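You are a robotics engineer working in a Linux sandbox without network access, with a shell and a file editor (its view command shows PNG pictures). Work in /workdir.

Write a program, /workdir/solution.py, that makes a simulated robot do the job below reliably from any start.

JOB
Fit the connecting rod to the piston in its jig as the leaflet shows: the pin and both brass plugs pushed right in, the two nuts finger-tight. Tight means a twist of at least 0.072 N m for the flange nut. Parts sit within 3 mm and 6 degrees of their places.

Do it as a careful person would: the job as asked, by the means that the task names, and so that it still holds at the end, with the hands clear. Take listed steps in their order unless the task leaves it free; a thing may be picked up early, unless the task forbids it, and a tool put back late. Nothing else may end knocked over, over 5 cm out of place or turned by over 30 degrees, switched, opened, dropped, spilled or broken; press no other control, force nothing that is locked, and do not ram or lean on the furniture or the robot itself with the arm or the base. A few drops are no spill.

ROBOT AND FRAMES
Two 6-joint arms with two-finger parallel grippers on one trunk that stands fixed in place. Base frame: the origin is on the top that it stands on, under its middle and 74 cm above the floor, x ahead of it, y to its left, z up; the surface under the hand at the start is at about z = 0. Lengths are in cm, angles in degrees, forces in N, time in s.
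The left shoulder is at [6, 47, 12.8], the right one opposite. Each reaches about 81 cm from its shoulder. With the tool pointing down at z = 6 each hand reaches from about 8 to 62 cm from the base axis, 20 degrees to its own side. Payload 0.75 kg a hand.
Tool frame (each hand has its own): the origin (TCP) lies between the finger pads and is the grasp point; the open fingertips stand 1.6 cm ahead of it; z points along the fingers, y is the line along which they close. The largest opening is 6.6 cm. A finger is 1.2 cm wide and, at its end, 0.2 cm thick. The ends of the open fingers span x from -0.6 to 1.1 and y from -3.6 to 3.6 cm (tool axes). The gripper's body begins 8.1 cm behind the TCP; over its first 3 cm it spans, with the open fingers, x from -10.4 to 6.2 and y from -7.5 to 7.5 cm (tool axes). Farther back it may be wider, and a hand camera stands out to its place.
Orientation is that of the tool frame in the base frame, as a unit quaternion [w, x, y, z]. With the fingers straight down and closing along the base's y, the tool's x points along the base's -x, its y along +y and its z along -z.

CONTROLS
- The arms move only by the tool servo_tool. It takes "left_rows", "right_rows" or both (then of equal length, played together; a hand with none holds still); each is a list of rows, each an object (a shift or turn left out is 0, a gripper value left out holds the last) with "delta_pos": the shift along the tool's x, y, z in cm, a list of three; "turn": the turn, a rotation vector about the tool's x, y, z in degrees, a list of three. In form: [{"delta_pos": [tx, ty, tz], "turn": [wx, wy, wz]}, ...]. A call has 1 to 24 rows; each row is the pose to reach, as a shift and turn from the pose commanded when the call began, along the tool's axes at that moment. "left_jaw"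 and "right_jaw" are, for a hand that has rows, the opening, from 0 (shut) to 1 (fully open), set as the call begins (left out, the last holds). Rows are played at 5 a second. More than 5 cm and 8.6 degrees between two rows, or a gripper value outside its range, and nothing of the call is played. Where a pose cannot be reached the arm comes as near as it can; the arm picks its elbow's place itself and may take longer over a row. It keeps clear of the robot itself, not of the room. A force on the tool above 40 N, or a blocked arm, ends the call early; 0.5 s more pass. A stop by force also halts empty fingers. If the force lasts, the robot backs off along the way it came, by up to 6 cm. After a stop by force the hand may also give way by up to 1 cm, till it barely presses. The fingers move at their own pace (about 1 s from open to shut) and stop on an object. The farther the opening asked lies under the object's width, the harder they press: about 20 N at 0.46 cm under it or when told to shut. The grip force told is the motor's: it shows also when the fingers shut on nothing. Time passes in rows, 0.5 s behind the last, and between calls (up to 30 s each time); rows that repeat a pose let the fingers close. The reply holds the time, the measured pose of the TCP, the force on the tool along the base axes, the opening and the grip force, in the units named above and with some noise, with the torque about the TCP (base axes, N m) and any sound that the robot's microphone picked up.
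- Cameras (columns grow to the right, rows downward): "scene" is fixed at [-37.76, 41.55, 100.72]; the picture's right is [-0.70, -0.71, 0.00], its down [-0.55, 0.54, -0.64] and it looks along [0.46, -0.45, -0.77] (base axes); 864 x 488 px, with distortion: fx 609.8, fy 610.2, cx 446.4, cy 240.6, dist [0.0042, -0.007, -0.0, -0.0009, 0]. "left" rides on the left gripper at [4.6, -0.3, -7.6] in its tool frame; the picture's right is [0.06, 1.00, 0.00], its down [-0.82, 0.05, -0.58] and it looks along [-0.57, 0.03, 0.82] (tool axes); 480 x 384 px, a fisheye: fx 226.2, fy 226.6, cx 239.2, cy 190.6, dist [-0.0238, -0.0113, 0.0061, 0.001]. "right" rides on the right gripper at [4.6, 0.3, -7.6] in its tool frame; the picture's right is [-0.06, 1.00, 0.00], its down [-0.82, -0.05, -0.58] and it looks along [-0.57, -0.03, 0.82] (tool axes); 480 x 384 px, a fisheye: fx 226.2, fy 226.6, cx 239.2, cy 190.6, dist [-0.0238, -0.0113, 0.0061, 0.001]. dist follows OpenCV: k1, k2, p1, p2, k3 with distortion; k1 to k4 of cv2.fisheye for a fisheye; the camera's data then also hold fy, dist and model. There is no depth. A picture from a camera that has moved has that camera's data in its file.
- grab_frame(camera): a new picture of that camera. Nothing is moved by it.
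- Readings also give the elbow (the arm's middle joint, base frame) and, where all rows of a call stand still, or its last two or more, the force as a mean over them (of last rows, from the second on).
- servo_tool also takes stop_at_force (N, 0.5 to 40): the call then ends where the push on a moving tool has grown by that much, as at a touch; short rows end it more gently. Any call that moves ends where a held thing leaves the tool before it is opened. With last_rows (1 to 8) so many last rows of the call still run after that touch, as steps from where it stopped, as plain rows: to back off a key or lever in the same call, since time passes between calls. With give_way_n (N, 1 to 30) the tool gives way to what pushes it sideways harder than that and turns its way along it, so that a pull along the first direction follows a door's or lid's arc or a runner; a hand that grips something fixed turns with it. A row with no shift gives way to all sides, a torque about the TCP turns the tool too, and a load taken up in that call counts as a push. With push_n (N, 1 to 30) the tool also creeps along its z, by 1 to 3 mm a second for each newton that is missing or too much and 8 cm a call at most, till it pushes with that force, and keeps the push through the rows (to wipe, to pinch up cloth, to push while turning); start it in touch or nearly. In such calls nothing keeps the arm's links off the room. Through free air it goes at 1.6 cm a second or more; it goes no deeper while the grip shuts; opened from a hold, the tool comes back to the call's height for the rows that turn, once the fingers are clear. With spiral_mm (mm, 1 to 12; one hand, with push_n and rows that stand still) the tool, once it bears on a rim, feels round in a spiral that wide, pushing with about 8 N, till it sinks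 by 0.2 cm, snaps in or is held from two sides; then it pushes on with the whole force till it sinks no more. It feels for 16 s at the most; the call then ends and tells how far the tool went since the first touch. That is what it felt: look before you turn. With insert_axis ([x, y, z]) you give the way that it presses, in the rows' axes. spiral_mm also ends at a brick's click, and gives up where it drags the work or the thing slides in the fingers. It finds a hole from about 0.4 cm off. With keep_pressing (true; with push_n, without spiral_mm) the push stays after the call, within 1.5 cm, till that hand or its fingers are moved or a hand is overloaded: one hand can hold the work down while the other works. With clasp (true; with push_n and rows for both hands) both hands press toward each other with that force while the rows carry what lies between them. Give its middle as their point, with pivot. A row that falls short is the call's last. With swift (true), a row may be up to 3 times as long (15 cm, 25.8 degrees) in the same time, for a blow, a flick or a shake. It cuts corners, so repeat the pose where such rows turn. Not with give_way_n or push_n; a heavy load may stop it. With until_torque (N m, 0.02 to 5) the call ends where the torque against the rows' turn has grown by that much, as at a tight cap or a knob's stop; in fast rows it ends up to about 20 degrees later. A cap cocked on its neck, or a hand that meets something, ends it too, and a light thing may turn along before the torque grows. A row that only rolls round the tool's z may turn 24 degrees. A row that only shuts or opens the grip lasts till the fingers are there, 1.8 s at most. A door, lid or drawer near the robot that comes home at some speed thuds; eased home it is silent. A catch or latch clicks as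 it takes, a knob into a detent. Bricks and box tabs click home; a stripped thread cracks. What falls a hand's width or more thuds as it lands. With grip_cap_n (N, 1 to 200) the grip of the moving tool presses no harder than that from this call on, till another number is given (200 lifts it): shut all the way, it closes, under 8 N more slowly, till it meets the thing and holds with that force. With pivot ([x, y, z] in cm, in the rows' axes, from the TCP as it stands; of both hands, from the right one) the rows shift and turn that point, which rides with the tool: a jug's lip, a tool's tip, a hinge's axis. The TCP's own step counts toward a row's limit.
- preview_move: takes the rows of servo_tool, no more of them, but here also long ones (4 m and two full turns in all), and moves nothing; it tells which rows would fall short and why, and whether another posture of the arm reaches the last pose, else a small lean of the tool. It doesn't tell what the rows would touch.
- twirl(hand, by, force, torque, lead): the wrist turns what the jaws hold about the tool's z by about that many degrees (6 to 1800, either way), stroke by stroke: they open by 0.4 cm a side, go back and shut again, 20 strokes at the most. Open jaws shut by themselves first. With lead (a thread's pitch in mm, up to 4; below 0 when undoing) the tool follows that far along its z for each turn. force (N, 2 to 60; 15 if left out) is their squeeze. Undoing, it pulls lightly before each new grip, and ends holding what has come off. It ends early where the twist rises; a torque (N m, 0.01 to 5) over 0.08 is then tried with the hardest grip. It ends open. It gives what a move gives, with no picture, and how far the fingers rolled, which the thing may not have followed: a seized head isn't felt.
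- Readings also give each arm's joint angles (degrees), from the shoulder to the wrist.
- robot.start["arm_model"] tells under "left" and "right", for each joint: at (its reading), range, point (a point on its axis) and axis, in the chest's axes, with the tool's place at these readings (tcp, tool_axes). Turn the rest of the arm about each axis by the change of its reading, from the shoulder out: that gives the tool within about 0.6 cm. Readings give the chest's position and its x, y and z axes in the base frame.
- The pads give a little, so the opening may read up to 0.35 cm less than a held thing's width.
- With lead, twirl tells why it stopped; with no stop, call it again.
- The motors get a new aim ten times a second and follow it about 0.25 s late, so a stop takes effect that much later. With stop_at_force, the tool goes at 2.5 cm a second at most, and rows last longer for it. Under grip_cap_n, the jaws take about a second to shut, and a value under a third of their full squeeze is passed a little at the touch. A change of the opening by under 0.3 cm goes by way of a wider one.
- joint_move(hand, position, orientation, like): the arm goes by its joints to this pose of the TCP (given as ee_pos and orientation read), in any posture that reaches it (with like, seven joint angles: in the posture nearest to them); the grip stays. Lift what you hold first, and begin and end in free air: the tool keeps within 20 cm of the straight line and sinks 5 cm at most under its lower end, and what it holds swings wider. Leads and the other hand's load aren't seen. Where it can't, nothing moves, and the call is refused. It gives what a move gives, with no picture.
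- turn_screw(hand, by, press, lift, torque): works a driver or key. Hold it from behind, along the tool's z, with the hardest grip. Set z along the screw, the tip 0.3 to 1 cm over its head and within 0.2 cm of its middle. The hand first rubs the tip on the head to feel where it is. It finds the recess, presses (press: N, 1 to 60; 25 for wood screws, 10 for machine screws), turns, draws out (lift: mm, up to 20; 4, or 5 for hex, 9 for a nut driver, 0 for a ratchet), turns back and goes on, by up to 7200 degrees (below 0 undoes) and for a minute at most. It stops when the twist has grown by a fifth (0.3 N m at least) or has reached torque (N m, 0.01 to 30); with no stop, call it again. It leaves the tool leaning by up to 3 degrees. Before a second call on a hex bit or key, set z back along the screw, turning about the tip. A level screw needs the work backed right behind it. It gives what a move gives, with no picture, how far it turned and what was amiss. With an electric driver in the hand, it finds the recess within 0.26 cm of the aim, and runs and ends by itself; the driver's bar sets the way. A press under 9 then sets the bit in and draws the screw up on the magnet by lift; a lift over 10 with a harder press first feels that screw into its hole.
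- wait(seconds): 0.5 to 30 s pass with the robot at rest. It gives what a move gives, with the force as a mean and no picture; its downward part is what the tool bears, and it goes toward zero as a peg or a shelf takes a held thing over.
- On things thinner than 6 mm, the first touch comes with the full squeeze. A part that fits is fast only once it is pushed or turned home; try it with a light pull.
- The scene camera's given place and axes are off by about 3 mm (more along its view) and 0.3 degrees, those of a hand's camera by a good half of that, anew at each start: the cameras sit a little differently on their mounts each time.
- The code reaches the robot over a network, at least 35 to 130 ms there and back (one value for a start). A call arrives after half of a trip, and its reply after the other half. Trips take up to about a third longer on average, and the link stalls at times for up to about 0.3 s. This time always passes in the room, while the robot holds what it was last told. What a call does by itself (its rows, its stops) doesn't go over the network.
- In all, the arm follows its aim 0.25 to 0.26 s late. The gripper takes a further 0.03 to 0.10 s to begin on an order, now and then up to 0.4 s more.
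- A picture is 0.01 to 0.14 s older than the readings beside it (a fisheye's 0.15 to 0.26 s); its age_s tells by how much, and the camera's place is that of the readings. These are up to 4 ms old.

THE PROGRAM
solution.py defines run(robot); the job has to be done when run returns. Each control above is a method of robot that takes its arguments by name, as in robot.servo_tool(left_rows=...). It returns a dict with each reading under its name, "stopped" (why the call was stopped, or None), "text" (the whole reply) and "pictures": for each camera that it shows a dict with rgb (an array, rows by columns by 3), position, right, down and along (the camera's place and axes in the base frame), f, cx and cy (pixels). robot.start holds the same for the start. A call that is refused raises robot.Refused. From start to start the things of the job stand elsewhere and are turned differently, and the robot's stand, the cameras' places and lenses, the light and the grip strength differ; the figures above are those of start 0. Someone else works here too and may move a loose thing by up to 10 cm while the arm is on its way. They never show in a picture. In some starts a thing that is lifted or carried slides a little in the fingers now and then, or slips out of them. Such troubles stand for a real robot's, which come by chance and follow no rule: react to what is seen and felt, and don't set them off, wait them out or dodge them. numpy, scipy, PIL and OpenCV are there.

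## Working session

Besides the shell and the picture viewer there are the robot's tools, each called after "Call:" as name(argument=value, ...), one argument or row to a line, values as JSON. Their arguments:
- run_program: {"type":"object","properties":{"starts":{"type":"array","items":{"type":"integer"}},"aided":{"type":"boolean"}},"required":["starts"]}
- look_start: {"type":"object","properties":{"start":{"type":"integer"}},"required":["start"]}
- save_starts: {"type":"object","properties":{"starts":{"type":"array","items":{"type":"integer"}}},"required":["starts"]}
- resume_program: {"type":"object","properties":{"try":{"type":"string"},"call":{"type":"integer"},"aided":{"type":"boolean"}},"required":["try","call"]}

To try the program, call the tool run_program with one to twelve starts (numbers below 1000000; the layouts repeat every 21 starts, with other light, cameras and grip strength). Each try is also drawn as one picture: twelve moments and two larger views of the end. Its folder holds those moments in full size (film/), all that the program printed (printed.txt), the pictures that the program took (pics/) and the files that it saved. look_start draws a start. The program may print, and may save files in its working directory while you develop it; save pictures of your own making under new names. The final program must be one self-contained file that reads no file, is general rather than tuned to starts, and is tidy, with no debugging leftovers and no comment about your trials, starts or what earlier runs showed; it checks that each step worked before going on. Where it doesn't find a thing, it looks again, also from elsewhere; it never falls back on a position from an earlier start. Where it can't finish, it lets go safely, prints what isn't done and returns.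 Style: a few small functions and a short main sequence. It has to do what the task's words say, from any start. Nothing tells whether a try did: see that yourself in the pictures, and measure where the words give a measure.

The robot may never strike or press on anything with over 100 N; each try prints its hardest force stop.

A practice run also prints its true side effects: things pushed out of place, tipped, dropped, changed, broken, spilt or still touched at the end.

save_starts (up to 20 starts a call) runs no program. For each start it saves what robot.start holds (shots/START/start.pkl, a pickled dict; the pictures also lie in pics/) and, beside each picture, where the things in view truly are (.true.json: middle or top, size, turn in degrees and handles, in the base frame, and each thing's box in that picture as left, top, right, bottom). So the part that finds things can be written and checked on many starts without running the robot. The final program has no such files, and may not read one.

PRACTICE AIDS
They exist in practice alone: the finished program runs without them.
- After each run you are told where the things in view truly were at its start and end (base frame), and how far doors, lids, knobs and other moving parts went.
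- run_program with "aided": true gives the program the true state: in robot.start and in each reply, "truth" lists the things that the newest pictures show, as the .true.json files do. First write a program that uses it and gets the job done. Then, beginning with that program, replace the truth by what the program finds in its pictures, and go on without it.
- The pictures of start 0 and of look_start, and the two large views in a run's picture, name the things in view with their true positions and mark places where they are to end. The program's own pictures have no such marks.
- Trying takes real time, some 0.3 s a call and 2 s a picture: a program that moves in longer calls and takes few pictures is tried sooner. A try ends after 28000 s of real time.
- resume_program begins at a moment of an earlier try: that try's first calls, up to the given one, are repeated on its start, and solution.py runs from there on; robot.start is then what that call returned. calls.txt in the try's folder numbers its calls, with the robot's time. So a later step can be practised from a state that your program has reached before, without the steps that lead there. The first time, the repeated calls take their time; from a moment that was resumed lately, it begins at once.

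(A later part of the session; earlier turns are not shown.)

```bash
cd /workdir && cat src/a_geometry.py src/b_shapes.py src/d_arm.py
```

```text
"""Fit a connecting rod to a piston in its jig. Lengths are in cm, angles in degrees."""
from contextlib import suppress
from dataclasses import dataclass
from functools import lru_cache
from itertools import product
from operator import itemgetter

import cv2
import numpy as np
from numpy.linalg import inv, norm
from scipy.optimize import least_squares
from scipy.spatial.transform import Rotation

cv2.setNumThreads(1)
RANK = itemgetter(0)


def note(*words):
    pass


class Trouble(Exception):
    """A step did not go as planned."""


class Lost(Exception):
    """The job cannot be finished."""


# ---------------------------------------------------------------- poses

def axis_turn(axis, angle):
    c, s = np.cos(np.radians(angle)), np.sin(np.radians(angle))
    j, k = (axis + 1) % 3, (axis + 2) % 3
    T = np.eye(4)
    T[j, j], T[k, k], T[k, j], T[j, k] = c, c, s, -s
    return T


def Rx(angle):
    return axis_turn(0, angle)


def Ry(angle):
    return axis_turn(1, angle)


def Rz(angle):
    return axis_turn(2, angle)


def at(x=0.0, y=0.0, z=0.0):
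    return np.array([[1.0, 0, 0, x], [0, 1, 0, y], [0, 0, 1, z], [0, 0, 0, 1]])


def pose(six):
    """The pose given by a shift and a rotation vector."""
    T = at(*six[:3])
    T[:3, :3] = cv2.Rodrigues(np.radians(np.asarray(six[3:], float)))[0]
    return T


def six(T):
    return np.r_[T[:3, 3], np.degrees(Rotation.from_matrix(T[:3, :3]).as_rotvec())]


def apply(T, points):
    return np.asarray(points, float) @ T[:3, :3].T + T[:3, 3]


def unit(v):
    return v / (norm(v, axis=-1, keepdims=True) + 1e-12)


def heading(v):
    return np.degrees(np.arctan2(v[1], v[0]))


def line(start, end, step=3.0):
    """Poses along the straight way from start to end."""
    d = six(inv(start) @ end)
    count = int(max(norm(d[:3]) / step, norm(d[3:]) / 8.4)) + 1
    return [start @ pose(d * (i + 1) / count) for i in range(count)]


def lattice(x0, x1, y0, y1, z0, z1, step=1.5):
    counts = [int(np.ceil((b - a) / step)) + 1 for a, b in ((x0, x1), (y0, y1), (z0, z1))]
    return np.array(list(product(*map(np.linspace, (x0, y0, z0), (x1, y1, z1), counts))))


DOWN = Ry(180)


# ---------------------------------------------------------------- shapes of the things

BORE, SPLIT, CAP_HEIGHT, STUD_Y, PITCH = 7.2, 17.2, 2.25, 2.55, 0.125


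def loft(loops, ends=True):
    """Triangles through closed loops, counter-clockwise about the way they advance."""
    loops = np.asarray(loops, float)
    k, m, _ = loops.shape
    corners = np.vstack([loops.reshape(-1, 3), loops[0].mean(0), loops[-1].mean(0)])
    faces = []
    for a in range(m):
        b = (a + 1) % m
        for i in range(0, (k - 1) * m, m):
            faces += [(i + a, i + b, i + m + b), (i + a, i + m + b, i + m + a)]
        if ends:
            faces += [(k * m, b, a), (k * m + 1, k * m - m + a, k * m - m + b)]
    return corners[np.array(faces)]


def circle(radius, z=0.0, sides=24):
    a = np.arange(sides) * 2 * np.pi / sides
    return np.c_[radius * np.cos(a), radius * np.sin(a), np.full(sides, z)]


def lathe(profile, sides=24, ends=True):
    return loft([circle(r, z, sides) for r, z in profile], ends)


def tube(inner, outer, z0, z1):
    return lathe([(inner, z0), (outer, z0), (outer, z1), (inner, z1), (inner, z0)], ends=False)


def prism(outline, z0, z1):
    return loft([np.c_[outline, np.full(len(outline), z)] for z in (z0, z1)])


def taper(*levels):
    """A solid through rectangles, each given as (x0, x1, y0, y1, z)."""
    return loft([[(a, c, z), (b, c, z), (b, d, z), (a, d, z)] for a, b, c, d, z in levels])


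def box(x0, x1, y0, y1, z0, z1):
    return taper((x0, x1, y0, y1, z0), (x0, x1, y0, y1, z1))


def plate(half_x, half_y, height, corner=0.6):
    a = np.radians([q * 90 + k * 22.5 for q in range(4) for k in range(5)])
    centres = np.repeat([(1, 1), (-1, 1), (-1, -1), (1, -1)], 5, 0) * [half_x - corner, half_y - corner]
    return prism(centres + corner * np.c_[np.cos(a), np.sin(a)], 0, height)


def arc(inner, outer, z0, z1, start, end):
    section = [(inner, 0, z0), (inner, 0, z1), (outer, 0, z1), (outer, 0, z0)]
    return loft([apply(Rz(a), section) for a in np.linspace(start, end, 13)])


def saddle(half, ys, lows, highs):
    return loft([[(-half, y, a), (-half, y, b), (half, y, b), (half, y, a)] for y, a, b in zip(ys, lows, highs)])


def moved(T, solids):
    return [apply(T, solid) for solid in solids]


def paired(*solids):
    return [*solids, *moved(Rz(180), solids)]


def posts(foot, top):
    """Two posts with the pockets that take the ears of the rod."""
    return paired(box(-0.7, 0.7, 3.16, 4.3, foot, top - 2), box(-1.49, 1.49, 3.07, 4.31, top - 2, top - 1.2),
                  box(-1.49, 1.49, 3.55, 4.31, top - 1.2, top), box(1.25, 1.49, 3.07, 3.55, top - 1.2, top),
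                  box(-1.49, -1.25, 3.07, 3.55, top - 1.2, top))


class Shape:
    """Solids, with sample points on the edges that a picture may show."""

    def __init__(self, solids, step=0.25):
        self.solids, self.faces = solids, np.vstack(solids)
        rows = []
        for solid in solids:
            normals = unit(np.cross(solid[:, 1] - solid[:, 0], solid[:, 2] - solid[:, 0]))
            unpaired = {}
            for face, normal in zip(solid.round(5), normals):
                for a, b in zip(face, np.roll(face, -1, 0)):
                    other = unpaired.pop((*b, *a), None)
                    if other is None:
                        unpaired[(*a, *b)] = normal
                    elif normal @ other < 0.9995:
                        n = int(norm(b - a) / step) + 1
                        rows += [(a + (b - a) * (i + 0.5) / n, (b - a) / n, normal, other) for i in range(n)]
        self.points, self.along, self.left, self.right = np.moveaxis(np.array(rows), 1, 0)
        self.sharp = (self.left * self.right).sum(1) < 0.75


def spindle(*profile, ends=True):
    """The shape of a part that is turned about x."""
    return Shape(moved(Ry(90), [lathe(profile, ends=ends)]), 0.2)


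def piston_solids():
    """What stands out of the jig: x runs along the pin, the origin is on the bench."""
    y = np.linspace(-1.4, 1.4, 5)
    boss = prism([*zip(np.sqrt(2.9 ** 2 - y * y), y), (1.04, 1.4), (1.04, -1.4)], 5.8, 8.7)
    mouth = apply(at(z=BORE) @ Ry(90), lathe([(0.83, 2), (0.83, 2.87)]))
    return paired(boss, mouth, arc(2.55, 2.9, 5.8, 9.4, 28.9, 151.1))


def jig_solids():
    bolts = [apply(at(5.5, side), lathe([(0.69, 1), (0.69, 1.69)], 12)) for side in (5.5, -5.5)]
    return [plate(6.6, 6.6, 1), lathe([(3.39, 1), (3.39, 5.8)], 32), *posts(1, 16.3), *paired(*bolts), *piston_solids()]


def rod_solids():
    """The origin is the centre of the big end, the studs point along z."""
    a = np.linspace(np.pi, 0, 13)
    big_end = saddle(0.95, [-3.5, *1.55 * np.cos(a), 3.5], np.full(15, -2.1), [0, *-1.55 * np.sin(a), 0])
    shank = taper(*[(-0.45, 0.45, -w, w, z) for w, z in ((0.57, -9), (0.73, -3.7), (1.35, -2.1))])
    return [big_end, shank, apply(at(z=-10) @ Ry(90), tube(0.81, 1.23, -0.83, 0.83)),
            *paired(apply(at(y=2.55), lathe([(0.35, 0), (0.35, 3.3)], 16)))]


def cap_solids():
    a = np.linspace(np.pi, 0, 13)
    y = np.r_[-1.82, 1.45 * np.cos(a), 1.82]
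    return [saddle(0.85, y, np.r_[0, 1.45 * np.sin(a), 0], 2.27 - 0.09 * y * y),
            *paired(box(-0.92, 0.92, 1.82, 3.5, 0, 2.25), apply(at(y=2.55), lathe([(0.46, -0.01), (0.46, 2.26)], 12)))]


def finger_solids(gap):
    return paired(apply(at(y=gap / 2), taper((-1.5, 1.5, 0, 3.4, -7.3), (-2.9, 2.7, 0.5, 3.1, -5.3),
                                             (-2.17, 1.92, 0.4, 2.63, -4), (-0.17, 0.8, 0, 0.22, 1.6))))


JIG, PISTON = Shape(jig_solids(), 0.4), Shape(piston_solids(), 0.15)
HOLDER = Shape(moved(at(z=-13), [plate(4.5, 4.8, 1.12), *posts(1.12, 12.1)]), 0.35)


# ---------------------------------------------------------------- arms

LOWEST, HIGHEST = np.array([-170, -100, 24, -165, 10, -170]), np.array([170, 67, 176, 165, 123, 170])
UPPER_ARM, FOREARM, HAND, OPEN = np.hypot(6, 30), 30.0, 19.97, 6.6
UNDERSIDE = lattice(13, 33, -3.3, 3.3, -3.3, -3.3, 2.5)
RUN_UP = np.array([0.9, 1.5, 1.1, 0.8, 0.8, 0.8])
MOUNTS = {"left": pose([4.6, -0.3, -7.6, -28.05, -26.51, 83.67]), "right": pose([4.6, 0.3, -7.6, -26.87, -28.5, 90.25])}


def forward(q):
    """The tool's pose seen from the shoulder."""
    return (Rz(q[0]) @ Ry(q[1]) @ at(6, 0, 30) @ Ry(q[2] - 90) @ at(FOREARM)
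            @ Rx(q[3]) @ Ry(q[4]) @ Rx(q[5]) @ at(HAND) @ Ry(90))


def inverse(T):
    """The joint angles for a tool pose seen from the shoulder; the arm is stretched if it is too far."""
    x, y, z = T[:3, 3] - HAND * T[:3, 2]
    d = np.clip(norm([x, y, z]), 2, UPPER_ARM + FOREARM - 1e-6)
    waist, rise = heading((x, y)), heading((np.hypot(x, y), z))
    upper = rise + np.degrees(np.arccos((UPPER_ARM ** 2 + d * d - FOREARM ** 2) / (2 * UPPER_ARM * d)))
    fore = rise - np.degrees(np.arccos((FOREARM ** 2 + d * d - UPPER_ARM ** 2) / (2 * FOREARM * d)))
    shoulder = heading((6, 30)) - upper
    M = Ry(fore) @ Rz(-waist) @ T @ Ry(-90)
    return np.array([waist, shoulder, 90 - fore - shoulder, heading((-M[2, 0], M[1, 0])),
                     np.degrees(np.arccos(np.clip(M[0, 0], -1, 1))), heading((M[0, 2], M[0, 1]))])


class Arm:
    """One arm, moved in true poses: its readings are corrected by what it has seen of the jig."""

    def __init__(self, robot, name):
        self.robot, self.name, self.side = robot, name, 1 if name == "left" else -1
        self.shoulder, self.mount = at(6, 47 * self.side, 12.79), MOUNTS[name]
        self.error, self.shunned, self.trail = np.zeros(12), [], []
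        self.reply = robot.start
        self.sent = self.reading

    @property
    def reading(self):
        w, x, y, z = self.reply[self.name + "_orientation"]
        return pose([*self.reply[self.name + "_ee_pos"], *Rotation.from_quat([x, y, z, w]).as_rotvec(degrees=True)])

    @property
    def joints(self):
        return inverse(inv(self.shoulder) @ self.reading)

    @property
    def gap(self):
        return self.reply[self.name + "_gripper_width"]

    @property
    def tool(self):
        return self.tool_at(self.joints)

    def tool_at(self, q):
        return self.shoulder @ pose(self.error[6:]) @ forward(q + self.error[:6])

    def joints_for(self, T):
        return inverse(inv(self.shoulder @ pose(self.error[6:])) @ T) - self.error[:6]

    def body(self, T, points):
        """Where some points of the hand lie with the tool at T, and the underside of the forearm."""
        q = self.joints_for(T)
        forearm = self.shoulder @ Rz(q[0]) @ Ry(q[1]) @ at(6, 0, 30) @ Ry(q[2] - 90)
        return np.vstack([apply(T, points), apply(forearm, UNDERSIDE)])

    def drawn_in(self, T):
        """The pose with the arm raised and drawn in, its waist and wrist being turned as for T."""
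        q = self.joints_for(T)
        return self.tool_at(np.array([q[0], -19, 91, 0, 109, q[5]]))

    def strain(self, T):
        """How near a pose is to the arm's limits, or to a pose that has failed; infinite where it is out of reach."""
        q, wrist = self.joints_for(T), (T[:3, 3] - HAND * T[:3, 2] - self.shoulder[:3, 3])[:2]
        slack = np.minimum(q - LOWEST, HIGHEST - q)
        if slack.min() < 0 or norm(wrist) < 13:
            return np.inf
        failures = sum(norm((T - S)[:3] * [8, 8, 8, 1]) < 2.5 for S in self.shunned)
        across_trunk = 0.4 * max(-self.side * T[1, 3] - 10, 0) + 3 * max(-wrist[0], 0) * (abs(wrist[1]) > 42)
        return (np.maximum([15, 15, 20, 15, 12, 15] - slack, 0) ** 2).sum() / 50 + across_trunk + 20 * failures

    @property
    def aim(self):
        """The true pose that the last command stands for."""
        return self.tool_at(inverse(inv(self.shoulder) @ self.sent))

    def play(self, steps, gap=None, **options):
        """Play shifts and turns from the last command as rows. Tells whether a twist that was waited for has come."""
        if gap is not None:
            options[self.name + "_jaw"] = float(np.clip(gap / OPEN, 0, 1))
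        options[self.name + "_rows"] = [{"delta_pos": list(d[:3]), "turn": list(d[3:])} for d in steps]
        self.reply = self.robot.servo_tool(**options)
        done = not self.reply["stopped"] and "out of reach" not in self.reply["text"]
        self.sent = self.sent @ pose(steps[-1]) if done else self.reading
        if not done and "until_torque" not in options:
            raise Trouble(f"the {self.name} arm was stopped: {self.reply['stopped'] or 'out of reach'}")
        return not done

    def follow(self, path, gap=None, **options):
        commands = [self.sent] + [self.shoulder @ forward(self.joints_for(T)) for T in path]
        rows = [T for a, b in zip(commands, commands[1:]) for T in line(a, b, 4.8)]
        return any(self.play([six(inv(self.sent) @ T) for T in rows[first:first + 24]], gap, **options)
                   for first in range(0, len(rows), 24))

    def roll(self, angle, **options):
        angles = [*np.linspace(0, angle, int(abs(angle) / 22) + 2)[1:], angle]
        return self.play([[0, 0, 0, 0, 0, float(a)] for a in angles], **options)

    def move(self, T, step=3.0, hold=1, **options):
        return self.follow(line(self.aim, T, step) + [T] * hold, **options)

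    def swing(self, start, end):
        """Poses from start to end along which every joint turns evenly."""
        a, b = self.joints_for(start), self.joints_for(end)
        coarse = [self.tool_at(q) for q in np.linspace(a, b, 9)]
        steps = np.array([six(inv(A) @ B) for A, B in zip(coarse, coarse[1:])])
        count = int(8 * max(norm(steps[:, :3], axis=1).max() / 4, norm(steps[:, 3:], axis=1).max() / 8)) + 1
        return [self.tool_at(q) for q in np.linspace(a, b, count + 1)[1:]]

    def settle(self, T, point, way, tolerance=0.07, tries=5):
        """Come precisely to T, judged at a point of the tool, ready to go on along a way.

        Friction leaves each joint short of its aim, but alike after a like run-up: the miss is learned and made up for.
        """
        aim, centre = T, at(*point)
        trend = self.joints_for(at(*way) @ T) - self.joints_for(T)
        run_up = np.clip(1.2 * trend, -5, 5) + np.sign(trend) * RUN_UP
        for attempt in range(tries):
            q = self.joints_for(aim)
            path = [self.tool_at(q - run_up * part) for part in (1, 1, 0.7, 0.4, 0.2, 0.08, 0, 0, 0)]
            self.follow(line(self.aim, path[0]) + path[1:])
            miss = six(inv(self.tool @ centre) @ T @ centre)
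            shift = T[:3, :3] @ miss[:3]
            note("settle", shift, miss[3:])
            if norm(np.cross(shift, way)) < tolerance and abs(shift @ way) < 0.25 and norm(miss[3:]) < 0.8:
                return
            aim = aim @ centre @ pose(miss * (0.7 if attempt else 1)) @ inv(centre)

    def advance(self, T, point, way, force=9):
        """Go straight on in small steps till a point of the tool is as far along the way as at T, or meets a force.

        Gives the distance that is still missing.
        """
        start, origin = self.aim, apply(self.tool, point)
        distance, asked, done, push = (apply(T, point) - origin) @ way, 0, 0, 0
        while distance - done > 0.06 and push < force and asked - done < 1.6:
            asked += np.clip(0.6 * (distance - done), 0.1, 0.55 if push < 5 else 0.25)
            self.move(at(*(asked * way)) @ start, 0.3)
            done, push = (apply(self.tool, point) - origin) @ way, -way @ self.reply[self.name + "_force"]
            note("advance", asked, apply(T, point) - apply(self.tool, point), self.reply[self.name + "_force"])
        return distance - done

    def grip(self, gap, **options):
        self.follow([self.aim] * 3, gap, **options)

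    def look(self):
        return Picture(self.robot.grab_frame(camera=self.name)["pictures"][self.name], self)
```

```bash
cd /workdir && cat src/g_parts.py src/h_station.py src/i_finding.py
```

```text
# ---------------------------------------------------------------- the parts

STEEL, DARK = ((0.18, 0.13, 0.03), (0.06, 0.06, 0.24)), ((0.2, 0.11, -0.3), (0.06, 0.06, 0.4))
BRASS, COPPER = ((0.3, -0.42, -0.05), (0.13, 0.24, 0.7)), ((0.53, -0.16, -0.2), (0.14, 0.13, 0.7))
ORANGE, BEIGE = ((0.78, -0.58, -0.2), (0.15, 0.2, 0.7)), ((0.19, 0.05, 0.1), (0.05, 0.045, 0.4))
GREY, WHITE = ((0.16, 0.12, -0.1), (0.05, 0.05, 0.35)), ((0.19, 0.11, 0.33), (0.07, 0.06, 0.3))
GLEAM = ((0.18, 0.13, 0.1), (0.06, 0.06, 0.6))
HALVES, ROLLS, AROUND = [Rz(0), Rz(180)], [Rx(a) for a in range(0, 360, 20)], range(0, 360, 30)


class Grip:
    """A way to hold a part: the fingertips reach beyond a point and close along the part's y, turned by across."""

    def __init__(self, point, across, lean, width, reach=0.0, cost=0.0, roll=0):
        self.pose = at(*point) @ Rx(roll) @ Rz(across) @ Ry(180 - lean) @ at(-0.315, 0, reach - 1.6)
        self.width, self.cost = width, cost


@dataclass(eq=False)
class Part:
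    name: str
    shape: Shape
    colour: tuple
    size: tuple     # of the patch that it makes from above
    lays: list      # its poses on the bench: those it can be used from, then those that need one turn more each
    turns: list     # the turns that leave it as it is
    grips: list     # for fitting it
    spare: list     # for laying it elsewhere


ROD = Part("connecting rod", Shape(rod_solids()), DARK, (12, 2),
           [[at(z=0.95) @ Ry(90) @ at(z=4)], [at(z=2.86) @ Rx(74.3) @ at(z=4)]], HALVES,
           [Grip((0, 0, -2.3), 90, 0, 1.9), Grip((0, 0, -3.1), 90, 0, 1.9, cost=1),
            *[Grip((0, 0, -5.3), 0, lean, 1.33, 0.6, cost=8) for lean in (50, -40)],
            *[Grip((0, 0, -2.4), 90, lean, 1.9, cost=8) for lean in (24, -24)]],
           [Grip((0, 0, -4.3), 0, lean, 1.4, 0.6) for lean in (65, 90, 115)]
           + [Grip((0, 0, -2.4), 90, lean, 1.9, 0.3) for lean in (50, -50, 75, -75)])
PIN = Part("pin", spindle((0.44, -2), (0.71, -2), (0.815, -1.89), (0.815, 1.89), (0.71, 2), (0.44, 2), (0.44, -2), ends=False),
           STEEL, (4, 1.6), [[at(z=0.8)]], [half @ roll for half in HALVES for roll in ROLLS],
           [Grip((-1, 0, -0.32), 0, 40, 1.55), Grip((-1.05, 0, -0.38), 0, 31, 1.55, cost=1)],
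           [Grip((0, 0, 0), 0, lean, 1.55, 0.4) for lean in (0, 25)])
PLUG = Part("plug", spindle((0.64, -1), (0.8, -0.83), (0.8, -0.22), (0.42, -0.22), (0.42, 1)),
            BRASS, (1.6, 1.4), [[at(z=0.68) @ Ry(20), at(z=0.8)], [at(z=1) @ Ry(-90)]], ROLLS,
            [Grip((-1.03, 0, -0.53), 0, 40, 1.5), Grip((-1.08, 0, -0.47), 0, 31, 1.5, cost=1)],
            [Grip((-0.57, 0, 0), 0, lean + 20, 1.5, 0.35) for lean in AROUND]
            + [Grip((-0.5, 0, 0), 0, lean, 1.5, 0.05, cost=3) for lean in range(-150, -29, 10)])
SHELL = Part("rod shell", Shape(moved(Ry(90), [arc(1.4, 1.55, -0.95, 0.95, -90, 90)]), 0.15), COPPER, (2.6, 1.9),
             [[at(z=1.55), at(z=1.55) @ Rx(60) @ at(y=-0.4)], [at(z=0.95) @ Ry(90) @ at(z=0.8)], [Rx(180)]], HALVES,
             [Grip((0, side * 0.85, -1.25), 90, lean, 1.85, cost=abs(lean) / 8) for side in (1, -1) for lean in (0, 15, -15)],
             [Grip((0, 0, -1.4), 90, lean, 1.85, 0.4) for lean in AROUND]
             + [Grip((0, 0, 0), 0, lean, 3, 0.85, 4, roll) for lean in range(-40, 51, 10) for roll in (0, 15, -15)]
             + [Grip((0, 0, -0.6), 0, lean, 3, cost=4) for lean in (140, -130, 160, -160)])
MANDREL = Part("mandrel", spindle((1.7, -1.4), (1.7, -1.15), (1.4, -1.15), (1.4, 1.15), (1.7, 1.15), (1.7, 1.4)),
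               ORANGE, (3.1, 2.8), [[at(z=1.7)], [at(z=1.4) @ Ry(90)]], PIN.turns,
               [Grip((0, 0, -0.6), 90, 0, 2.75)], [Grip((0, 0, 0), 0, lean, 3.35, 0.7) for lean in (50, -40)])
CAP = Part("rod cap", Shape(cap_solids(), 0.2), DARK, (6.6, 1.9),
           [[at()], [at(0, 1.1, 3.5) @ Rx(90)], [at(-1.1, 0, 0.92) @ Ry(90), at(z=2.25) @ Rx(180)]], HALVES,
           [Grip((0, 0, 1), 90, lean, 1.85, cost=abs(lean) / 8) for lean in (0, 20, -20)],
           [Grip((0, y * np.sign(lean), 1.1), 90, lean, 1.85, 0.4) for y in (0.3, 2) for lean in (40, -40, 50)]
           + [Grip((0, 2.1 * np.sign(lean), 1.1), 90, lean, 1.85, 0.4) for lean in (-130, 140)]
           + [Grip((0, -2.6, 1.12), 0, lean, 2.25, 0.4, roll=90) for lean in (40, -40, 50, -50, 70, -70)])
NUT = Part("nut", Shape([lathe([(0.84, 0), (0.84, 0.13)]), lathe([(0.75, 0.13), (0.75, 1)], 6),
                         lathe([(0.43, -0.01), (0.43, 1.01)], 12)], 0.15), BRASS, (1.6, 1.4),
           [[at(), at(z=0.25) @ Ry(15)], [at(z=0.72) @ Ry(95) @ at(z=-0.5) @ Rz(30)], [at(z=1) @ Rx(180)]],
           [Rz(a) for a in range(0, 360, 60)], [Grip((-0.2, 0, 0.3), 0, 0, 1.3)],
           [Grip((0, 0, 0.25 + abs(lean) / 150), across, lean, width, cost=abs(lean) / 20 + across / 30)
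            for across, width in ((0, 1.3), (90, 1.4)) for lean in (20, -20, 35, -35, 50, -50)]
           + [Grip((0, 0, 0.1), across, lean, 1.6, 0.3, cost=3) for across in (0, 90) for lean in range(45, 316, 15)])


def colour_share(pictures, part, T):
    """How well the part's silhouette at T is filled with its colour, and set off by it from its surroundings."""
    shares = []
    for picture in pictures:
        inside, alike = picture.silhouette(part.shape, T), likeness(picture.tones(), part.colour)
        rim = cv2.dilate(inside, np.ones((9, 9))) - cv2.dilate(inside, np.ones((3, 3)))
        within, beside = (alike[(mask > 0) & np.isfinite(alike)] for mask in (inside, rim))
        shares.append(within.sum() / (len(within) + 2 * beside.sum() + 1))
    return np.mean(shares)


def match(pictures, part, poses, shifts, spread, count=1, others=(), axes=at()):
    """The best fit of a part from some poses and shifts: its merit and its pose."""
    fits = [fit(pictures, part.shape, T, spread, (4, 3, 2, 2), others, axes)
            for T in search(pictures, part.shape, poses, shifts, others)[:count]]
    return max([(score * np.sqrt(colour_share(pictures, part, T)), T) for T, score, _ in fits], key=RANK)


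def tilts(part, T, *angles):
    """A part's pose, and that pose tilted in eight directions."""
    middle = at(*apply(T, part.shape.points.mean(0)))
    return [T] + [middle @ Rz(way) @ Ry(angle) @ Rz(-way) @ inv(middle) @ T for angle, way in product(angles, range(0, 360, 45))]


def recognise(pictures, part, place):
    """How a part would have to lie near a place to look as it does in the pictures: the merit and the pose."""
    shifts, level = lattice(-1.1, 1.1, -1.1, 1.1, -0.1, 1.5, 0.1), [0.3, 0.3, 0.3, 0.5, 0.5, 10]
    flat = max([match(pictures, part, [at(*place[:2]) @ Rz(yaw) @ lay for yaw in range(0, 360, 20)], shifts, level, 2)
                for lay in sum(part.lays, [])], key=RANK)
    merit, T = match(pictures, part, tilts(part, flat[1], 20, 40), lattice(*[-0.4, 0.4] * 3, 0.1), [0.3] * 3 + [10] * 3, 3)
    return max(flat, (0.9 * merit, T), key=RANK)


# ---------------------------------------------------------------- the work station

FEET = (((0, 0), 6, 4), ((6, 47), 12, 1.5), ((6, -47), 12, 1.5), ((-7, 47), 9, 8), ((-7, -47), 9, 8))
JIG_VIEWS = ((90, 45, 34), (125, 55, 30), (60, 60, 29), (90, 68, 27), (105, 50, 29), (75, 50, 29))


class Station:
    """Both arms and what they have seen."""

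    def __init__(self, robot):
        self.arms, self.refused = [Arm(robot, "left"), Arm(robot, "right")], robot.Refused
        self.room, self.busy, self.surveys = Room(tops([]), tops([])), None, 0
        self.pictures, self.known, self.leads, self.load, self.fitted = [], {}, [], None, 0

    def go(self, arm, T, gap=None, hold=0):
        """Take an arm to T, the other one being out of its way."""
        if self.busy not in (None, arm):
            self.park(self.busy)
        self.busy = arm
        points = [hand_points(arm.gap), self.load.points if self.load else hand_points(gap or 0)]
        try:
            path = [arm.aim, *self.room.route(arm, T, np.vstack(points))]
            arm.follow(path[1:] + [T] * hold, gap)
        except Trouble:
            arm.shunned.append(T)
            raise
        arm.trail.append(path)

    def park(self, arm):
        """Take an arm aside; where no way leads there, it first goes back the way that it came."""
        try:
            self.go(arm, at(26, 47 * arm.side, 33) @ DOWN)
        except Trouble:
            if not arm.trail:
                raise
            arm.follow(arm.trail.pop()[::-1])
            self.park(arm)
        self.busy, arm.trail = None, []

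    def look(self, arm, T):
        self.go(arm, T, OPEN, hold=2)
        return arm.look()

    def survey(self):
        """Look over the whole bench, each time from somewhat other places."""
        turn = (0, 25, -25)[self.surveys % 3]
        self.surveys += 1
        self.pictures = [self.look(arm, at(x, y * arm.side, 31) @ Rz(turn) @ DOWN @ Ry(lean)) for arm in self.arms
                         for x, y, lean in ((24, 40, 0), (27, 22, 0), (17, 15, 0), (6, 23, 12))]

    def map(self):
        """Turn the survey into a view from above and the heights of all things."""
        heights = carve(self.pictures)
        rim = cv2.convexHull(cv2.findNonZero(np.uint8(heights == 0)))
        self.bench = cv2.erode(cv2.fillConvexPoly(np.zeros_like(heights), rim, 1), disc(1), borderValue=0) > 0
        heights *= self.bench
        for foot, radius, height in FEET:
            heights[around(foot, radius)] = np.minimum(heights, height)[around(foot, radius)]
            self.bench &= ~around(foot, radius - 1) | (heights == 0)
        self.bench &= heights < 28
        self.plan = plan_view(self.pictures, GRID) * self.bench[..., None]
        self.carved = heights
        self.set_known()

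    def set_known(self, **solids):
        """Put the exact heights of known things in the place of the carved ones."""
        self.known.update(solids)
        self.exact = tops(sum(self.known.values(), []))
        near = cv2.dilate(self.exact, disc(1.5)) > 0
        self.heights = np.where(self.exact > 0, self.exact, np.minimum(self.carved, np.where(near, 3.5, 28)))
        self.room = Room(np.maximum(self.heights, 2), self.exact)

    def room_about(self, pictures, part, T):
        """What close pictures show to stand round a part."""
        seen = carve(pictures, (part.shape, T))
        self.carved = np.minimum(self.carved, np.maximum(seen, 2))
        self.set_known()
        near = around(T[:3, 3], 8) & (self.exact == 0)
        return Room(np.where(near, np.minimum(seen, np.maximum(self.heights, 3.5)), self.heights),
                    tops(self.others(part)), apply(T, part.shape.points)[:, 2].min())

    def others(self, part):
        """The known solids that may hide a part."""
        return [solid for name, solids in self.known.items() if name != part.name for solid in solids]

    def forget(self, part, T):
        """Strike a part that has been taken off the map."""
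        self.plan[cv2.dilate(tops(moved(at(z=1) @ T, part.shape.solids)), disc(1)) > 0] = 0
        self.leads = [lead for lead in self.leads if norm(lead[1][:2] - T[:2, 3]) > 2]

    def calibrate(self):
        """Find the jig, and by it the errors of both arms."""
        for arm in self.arms:
            arm.mount = find_mount([picture for picture in self.pictures if picture.arm is arm])
        self.map()
        guesses = [T @ Rz(yaw) for _, T in patches(self.plan, GRID, (13.2, 13.2), BEIGE, 3) for yaw in range(0, 180, 15)]
        self.calibration = None
        for arm, overview in zip(self.arms, self.pictures[2::4]):
            rough = sight([overview], JIG, guesses, 4)[0]
            rough = at(*rough[:2, 3]) @ Rz(heading(rough[:, 0]) % 180)
            self.calibration = self.calibration or Calibration(self.arms, rough)
            poses = [view([*rough[:2, 3], 9], -azimuth * arm.side, *rest) for azimuth, *rest in JIG_VIEWS]
            for T in [T for T in poses if self.room.cost(arm, T, hand_points(OPEN)) < 10][:4]:
                self.pictures.append(self.look(arm, T))
                self.calibration.add(self.pictures[-1], *sight(self.pictures[-1:], JIG, [rough], 1))
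        self.jig = self.calibration.refine(self.pictures)
        self.known["jig"] = moved(self.jig, JIG.solids)
        self.map()

    def find_holder(self):
        """Gives the pose that the rod has in its holder."""
        fits = []
        for _, T in patches(self.plan, GRID, (9.6, 9), GREY, 3):
            pictures = sorted(self.pictures, key=lambda picture: norm(picture.pixels(T[:3, 3]) - picture.centre))[:3]
            fits.append(sight(pictures, HOLDER, [T @ at(z=13) @ Rz(yaw) for yaw in range(0, 180, 15)], 3, [1, 1, 0.1, 0.3, 0.3, 5]))
        note("holder", [(score, six(T)) for T, score, _ in fits])
        T = max(fits, key=itemgetter(1))[0]
        self.set_known(holder=moved(T, HOLDER.solids), **{ROD.name: moved(T, ROD.shape.solids)})
        return T

    def inspect(self, target, distances, count=3):
        """Pictures of a target from several sides, by the arm that gets there best."""
        views = {arm: self.room.views(arm, target, distances, count) for arm in self.arms}
        arm = min(self.arms, key=lambda arm: sum(min(cost, 30) for cost, _ in views[arm]) - 3 * (arm is self.busy))
        note("views", arm.name, np.array([cost for cost, _ in views[arm]]))
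        pictures = []
        for cost, T in views[arm]:
            with suppress(Trouble):
                pictures += [self.look(arm, T)] if cost < 25 else []
        return pictures


# ---------------------------------------------------------------- finding parts

RIVALS = {PLUG: NUT, NUT: PLUG}
FAINT, DOUBTFUL, SURE = 0.12, 0.17, 0.26


def stripes(pictures, T):
    """How far the shading of a pin at T runs along it, as that of a polished cylinder does (0 to 1)."""
    sums = np.zeros(2)
    for picture in pictures:
        ends = picture.pixels(apply(T, [(-1.5, 0, 0), (1.5, 0, 0)]))
        inside = cv2.erode(picture.silhouette(PIN.shape, T), np.ones((7, 7))) > 0
        (c, s), (gx, gy) = unit(ends[1] - ends[0]), (g[inside] for g in picture.gradients())
        sums += norm(gx * s - gy * c, axis=1).sum(), (norm(gx * c + gy * s, axis=1) + 0.5).sum()
    return min(sums[0] / (4 * sums[1] + 1), 1)


def spot(station, pictures, part, place):
    """The likeliest part of a kind within 12 cm of a place: its merit and its pose."""
    i, j = cells(place)
    grid, best = GRID[max(i - 48, 0):i + 48, max(j - 48, 0):j + 48], (0, None)
    found = patches(plan_view(pictures, grid), grid, part.size, part.colour, 24 if part is PIN else 4)
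    for score, patch in found + [(1, at(*place))]:
        if best[0] < SURE and score > 0.12:
            merit, T = recognise(pictures, part, patch[:3, 3])
            merit *= 1.2 * np.sqrt(stripes(pictures, T)) if part is PIN else 1
            rival = recognise(pictures, RIVALS[part], patch[:3, 3])[0] if part in RIVALS else 0
            note("spot", part.name, score, merit, rival, six(T))
            if rival > max(merit, DOUBTFUL):
                station.leads.append((RIVALS[part], T[:3, 3]))
            else:
                best = max(best, (merit, T), key=RANK)
    return best


def likely_places(station, part):
    """Where the survey suggests that a part lies. The pin hardly stands out, so its holder is a clue too."""
    found = patches(station.plan, GRID, part.size, GLEAM if part is PIN else part.colour, 6)
    if part is PIN:
        found[1:1] = patches(station.plan[::2, ::2], GRID[::2, ::2], (17.6, 4.8), WHITE, 1)
    return [T[:3, 3] for _, T in found]


def locate(station, part):
    """The pose of a loose part and close pictures of it. The bench is surveyed anew where it is not found."""
    for attempt in range(3):
        if attempt:
            station.survey()
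            station.map()
        leads = [place for kind, place in station.leads[::-1] if kind is part]
        station.leads = [lead for lead in station.leads if lead[0] is not part and not attempt]
        best, visited = (DOUBTFUL, None, None), []
        for place in leads[:2] + likely_places(station, part):
            if (best[0] < SURE and all(norm(place[:2] - other[:2]) > 1.5 for _, other in station.leads)
                    and all(norm(place[:2] - other[:2]) > 5 for other in visited)):
                note("look for", part.name, place)
                visited.append(place)
                pictures = station.inspect([*place[:2], 1], (17, 22, 28))
                if len(pictures) > 1:
                    best = max(best, (*spot(station, pictures, part, place), pictures), key=RANK)
        if best[2]:
            return best[1:]
    raise Lost(f"the {part.name} is not to be found")


def examine(station, part, T):
    """Look at a part that should be about at T among the known things: its merit, its pose and the pictures."""
    pictures = station.inspect(T[:3, 3], (17, 22, 28), 2)
    if not pictures:
        raise Trouble(f"there is no view of the {part.name}")
    merit, found = match(pictures, part, tilts(part, T, 12), lattice(*[-0.8, 0.8] * 3, 0.1), [0.3] * 3 + [8] * 3, 3,
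                         station.others(part))
    note("examine", part.name, merit, six(inv(T) @ found))
    return merit, found, pictures


def find(station, part, sources):
    """The pose of a part and close pictures of it: at one of some likely poses, or else on the bench."""
    for source in sources:
        merit, T, pictures = examine(station, part, source)
        if merit > DOUBTFUL:
            return T, pictures
    station.set_known(**{part.name: []})
    return locate(station, part)
```

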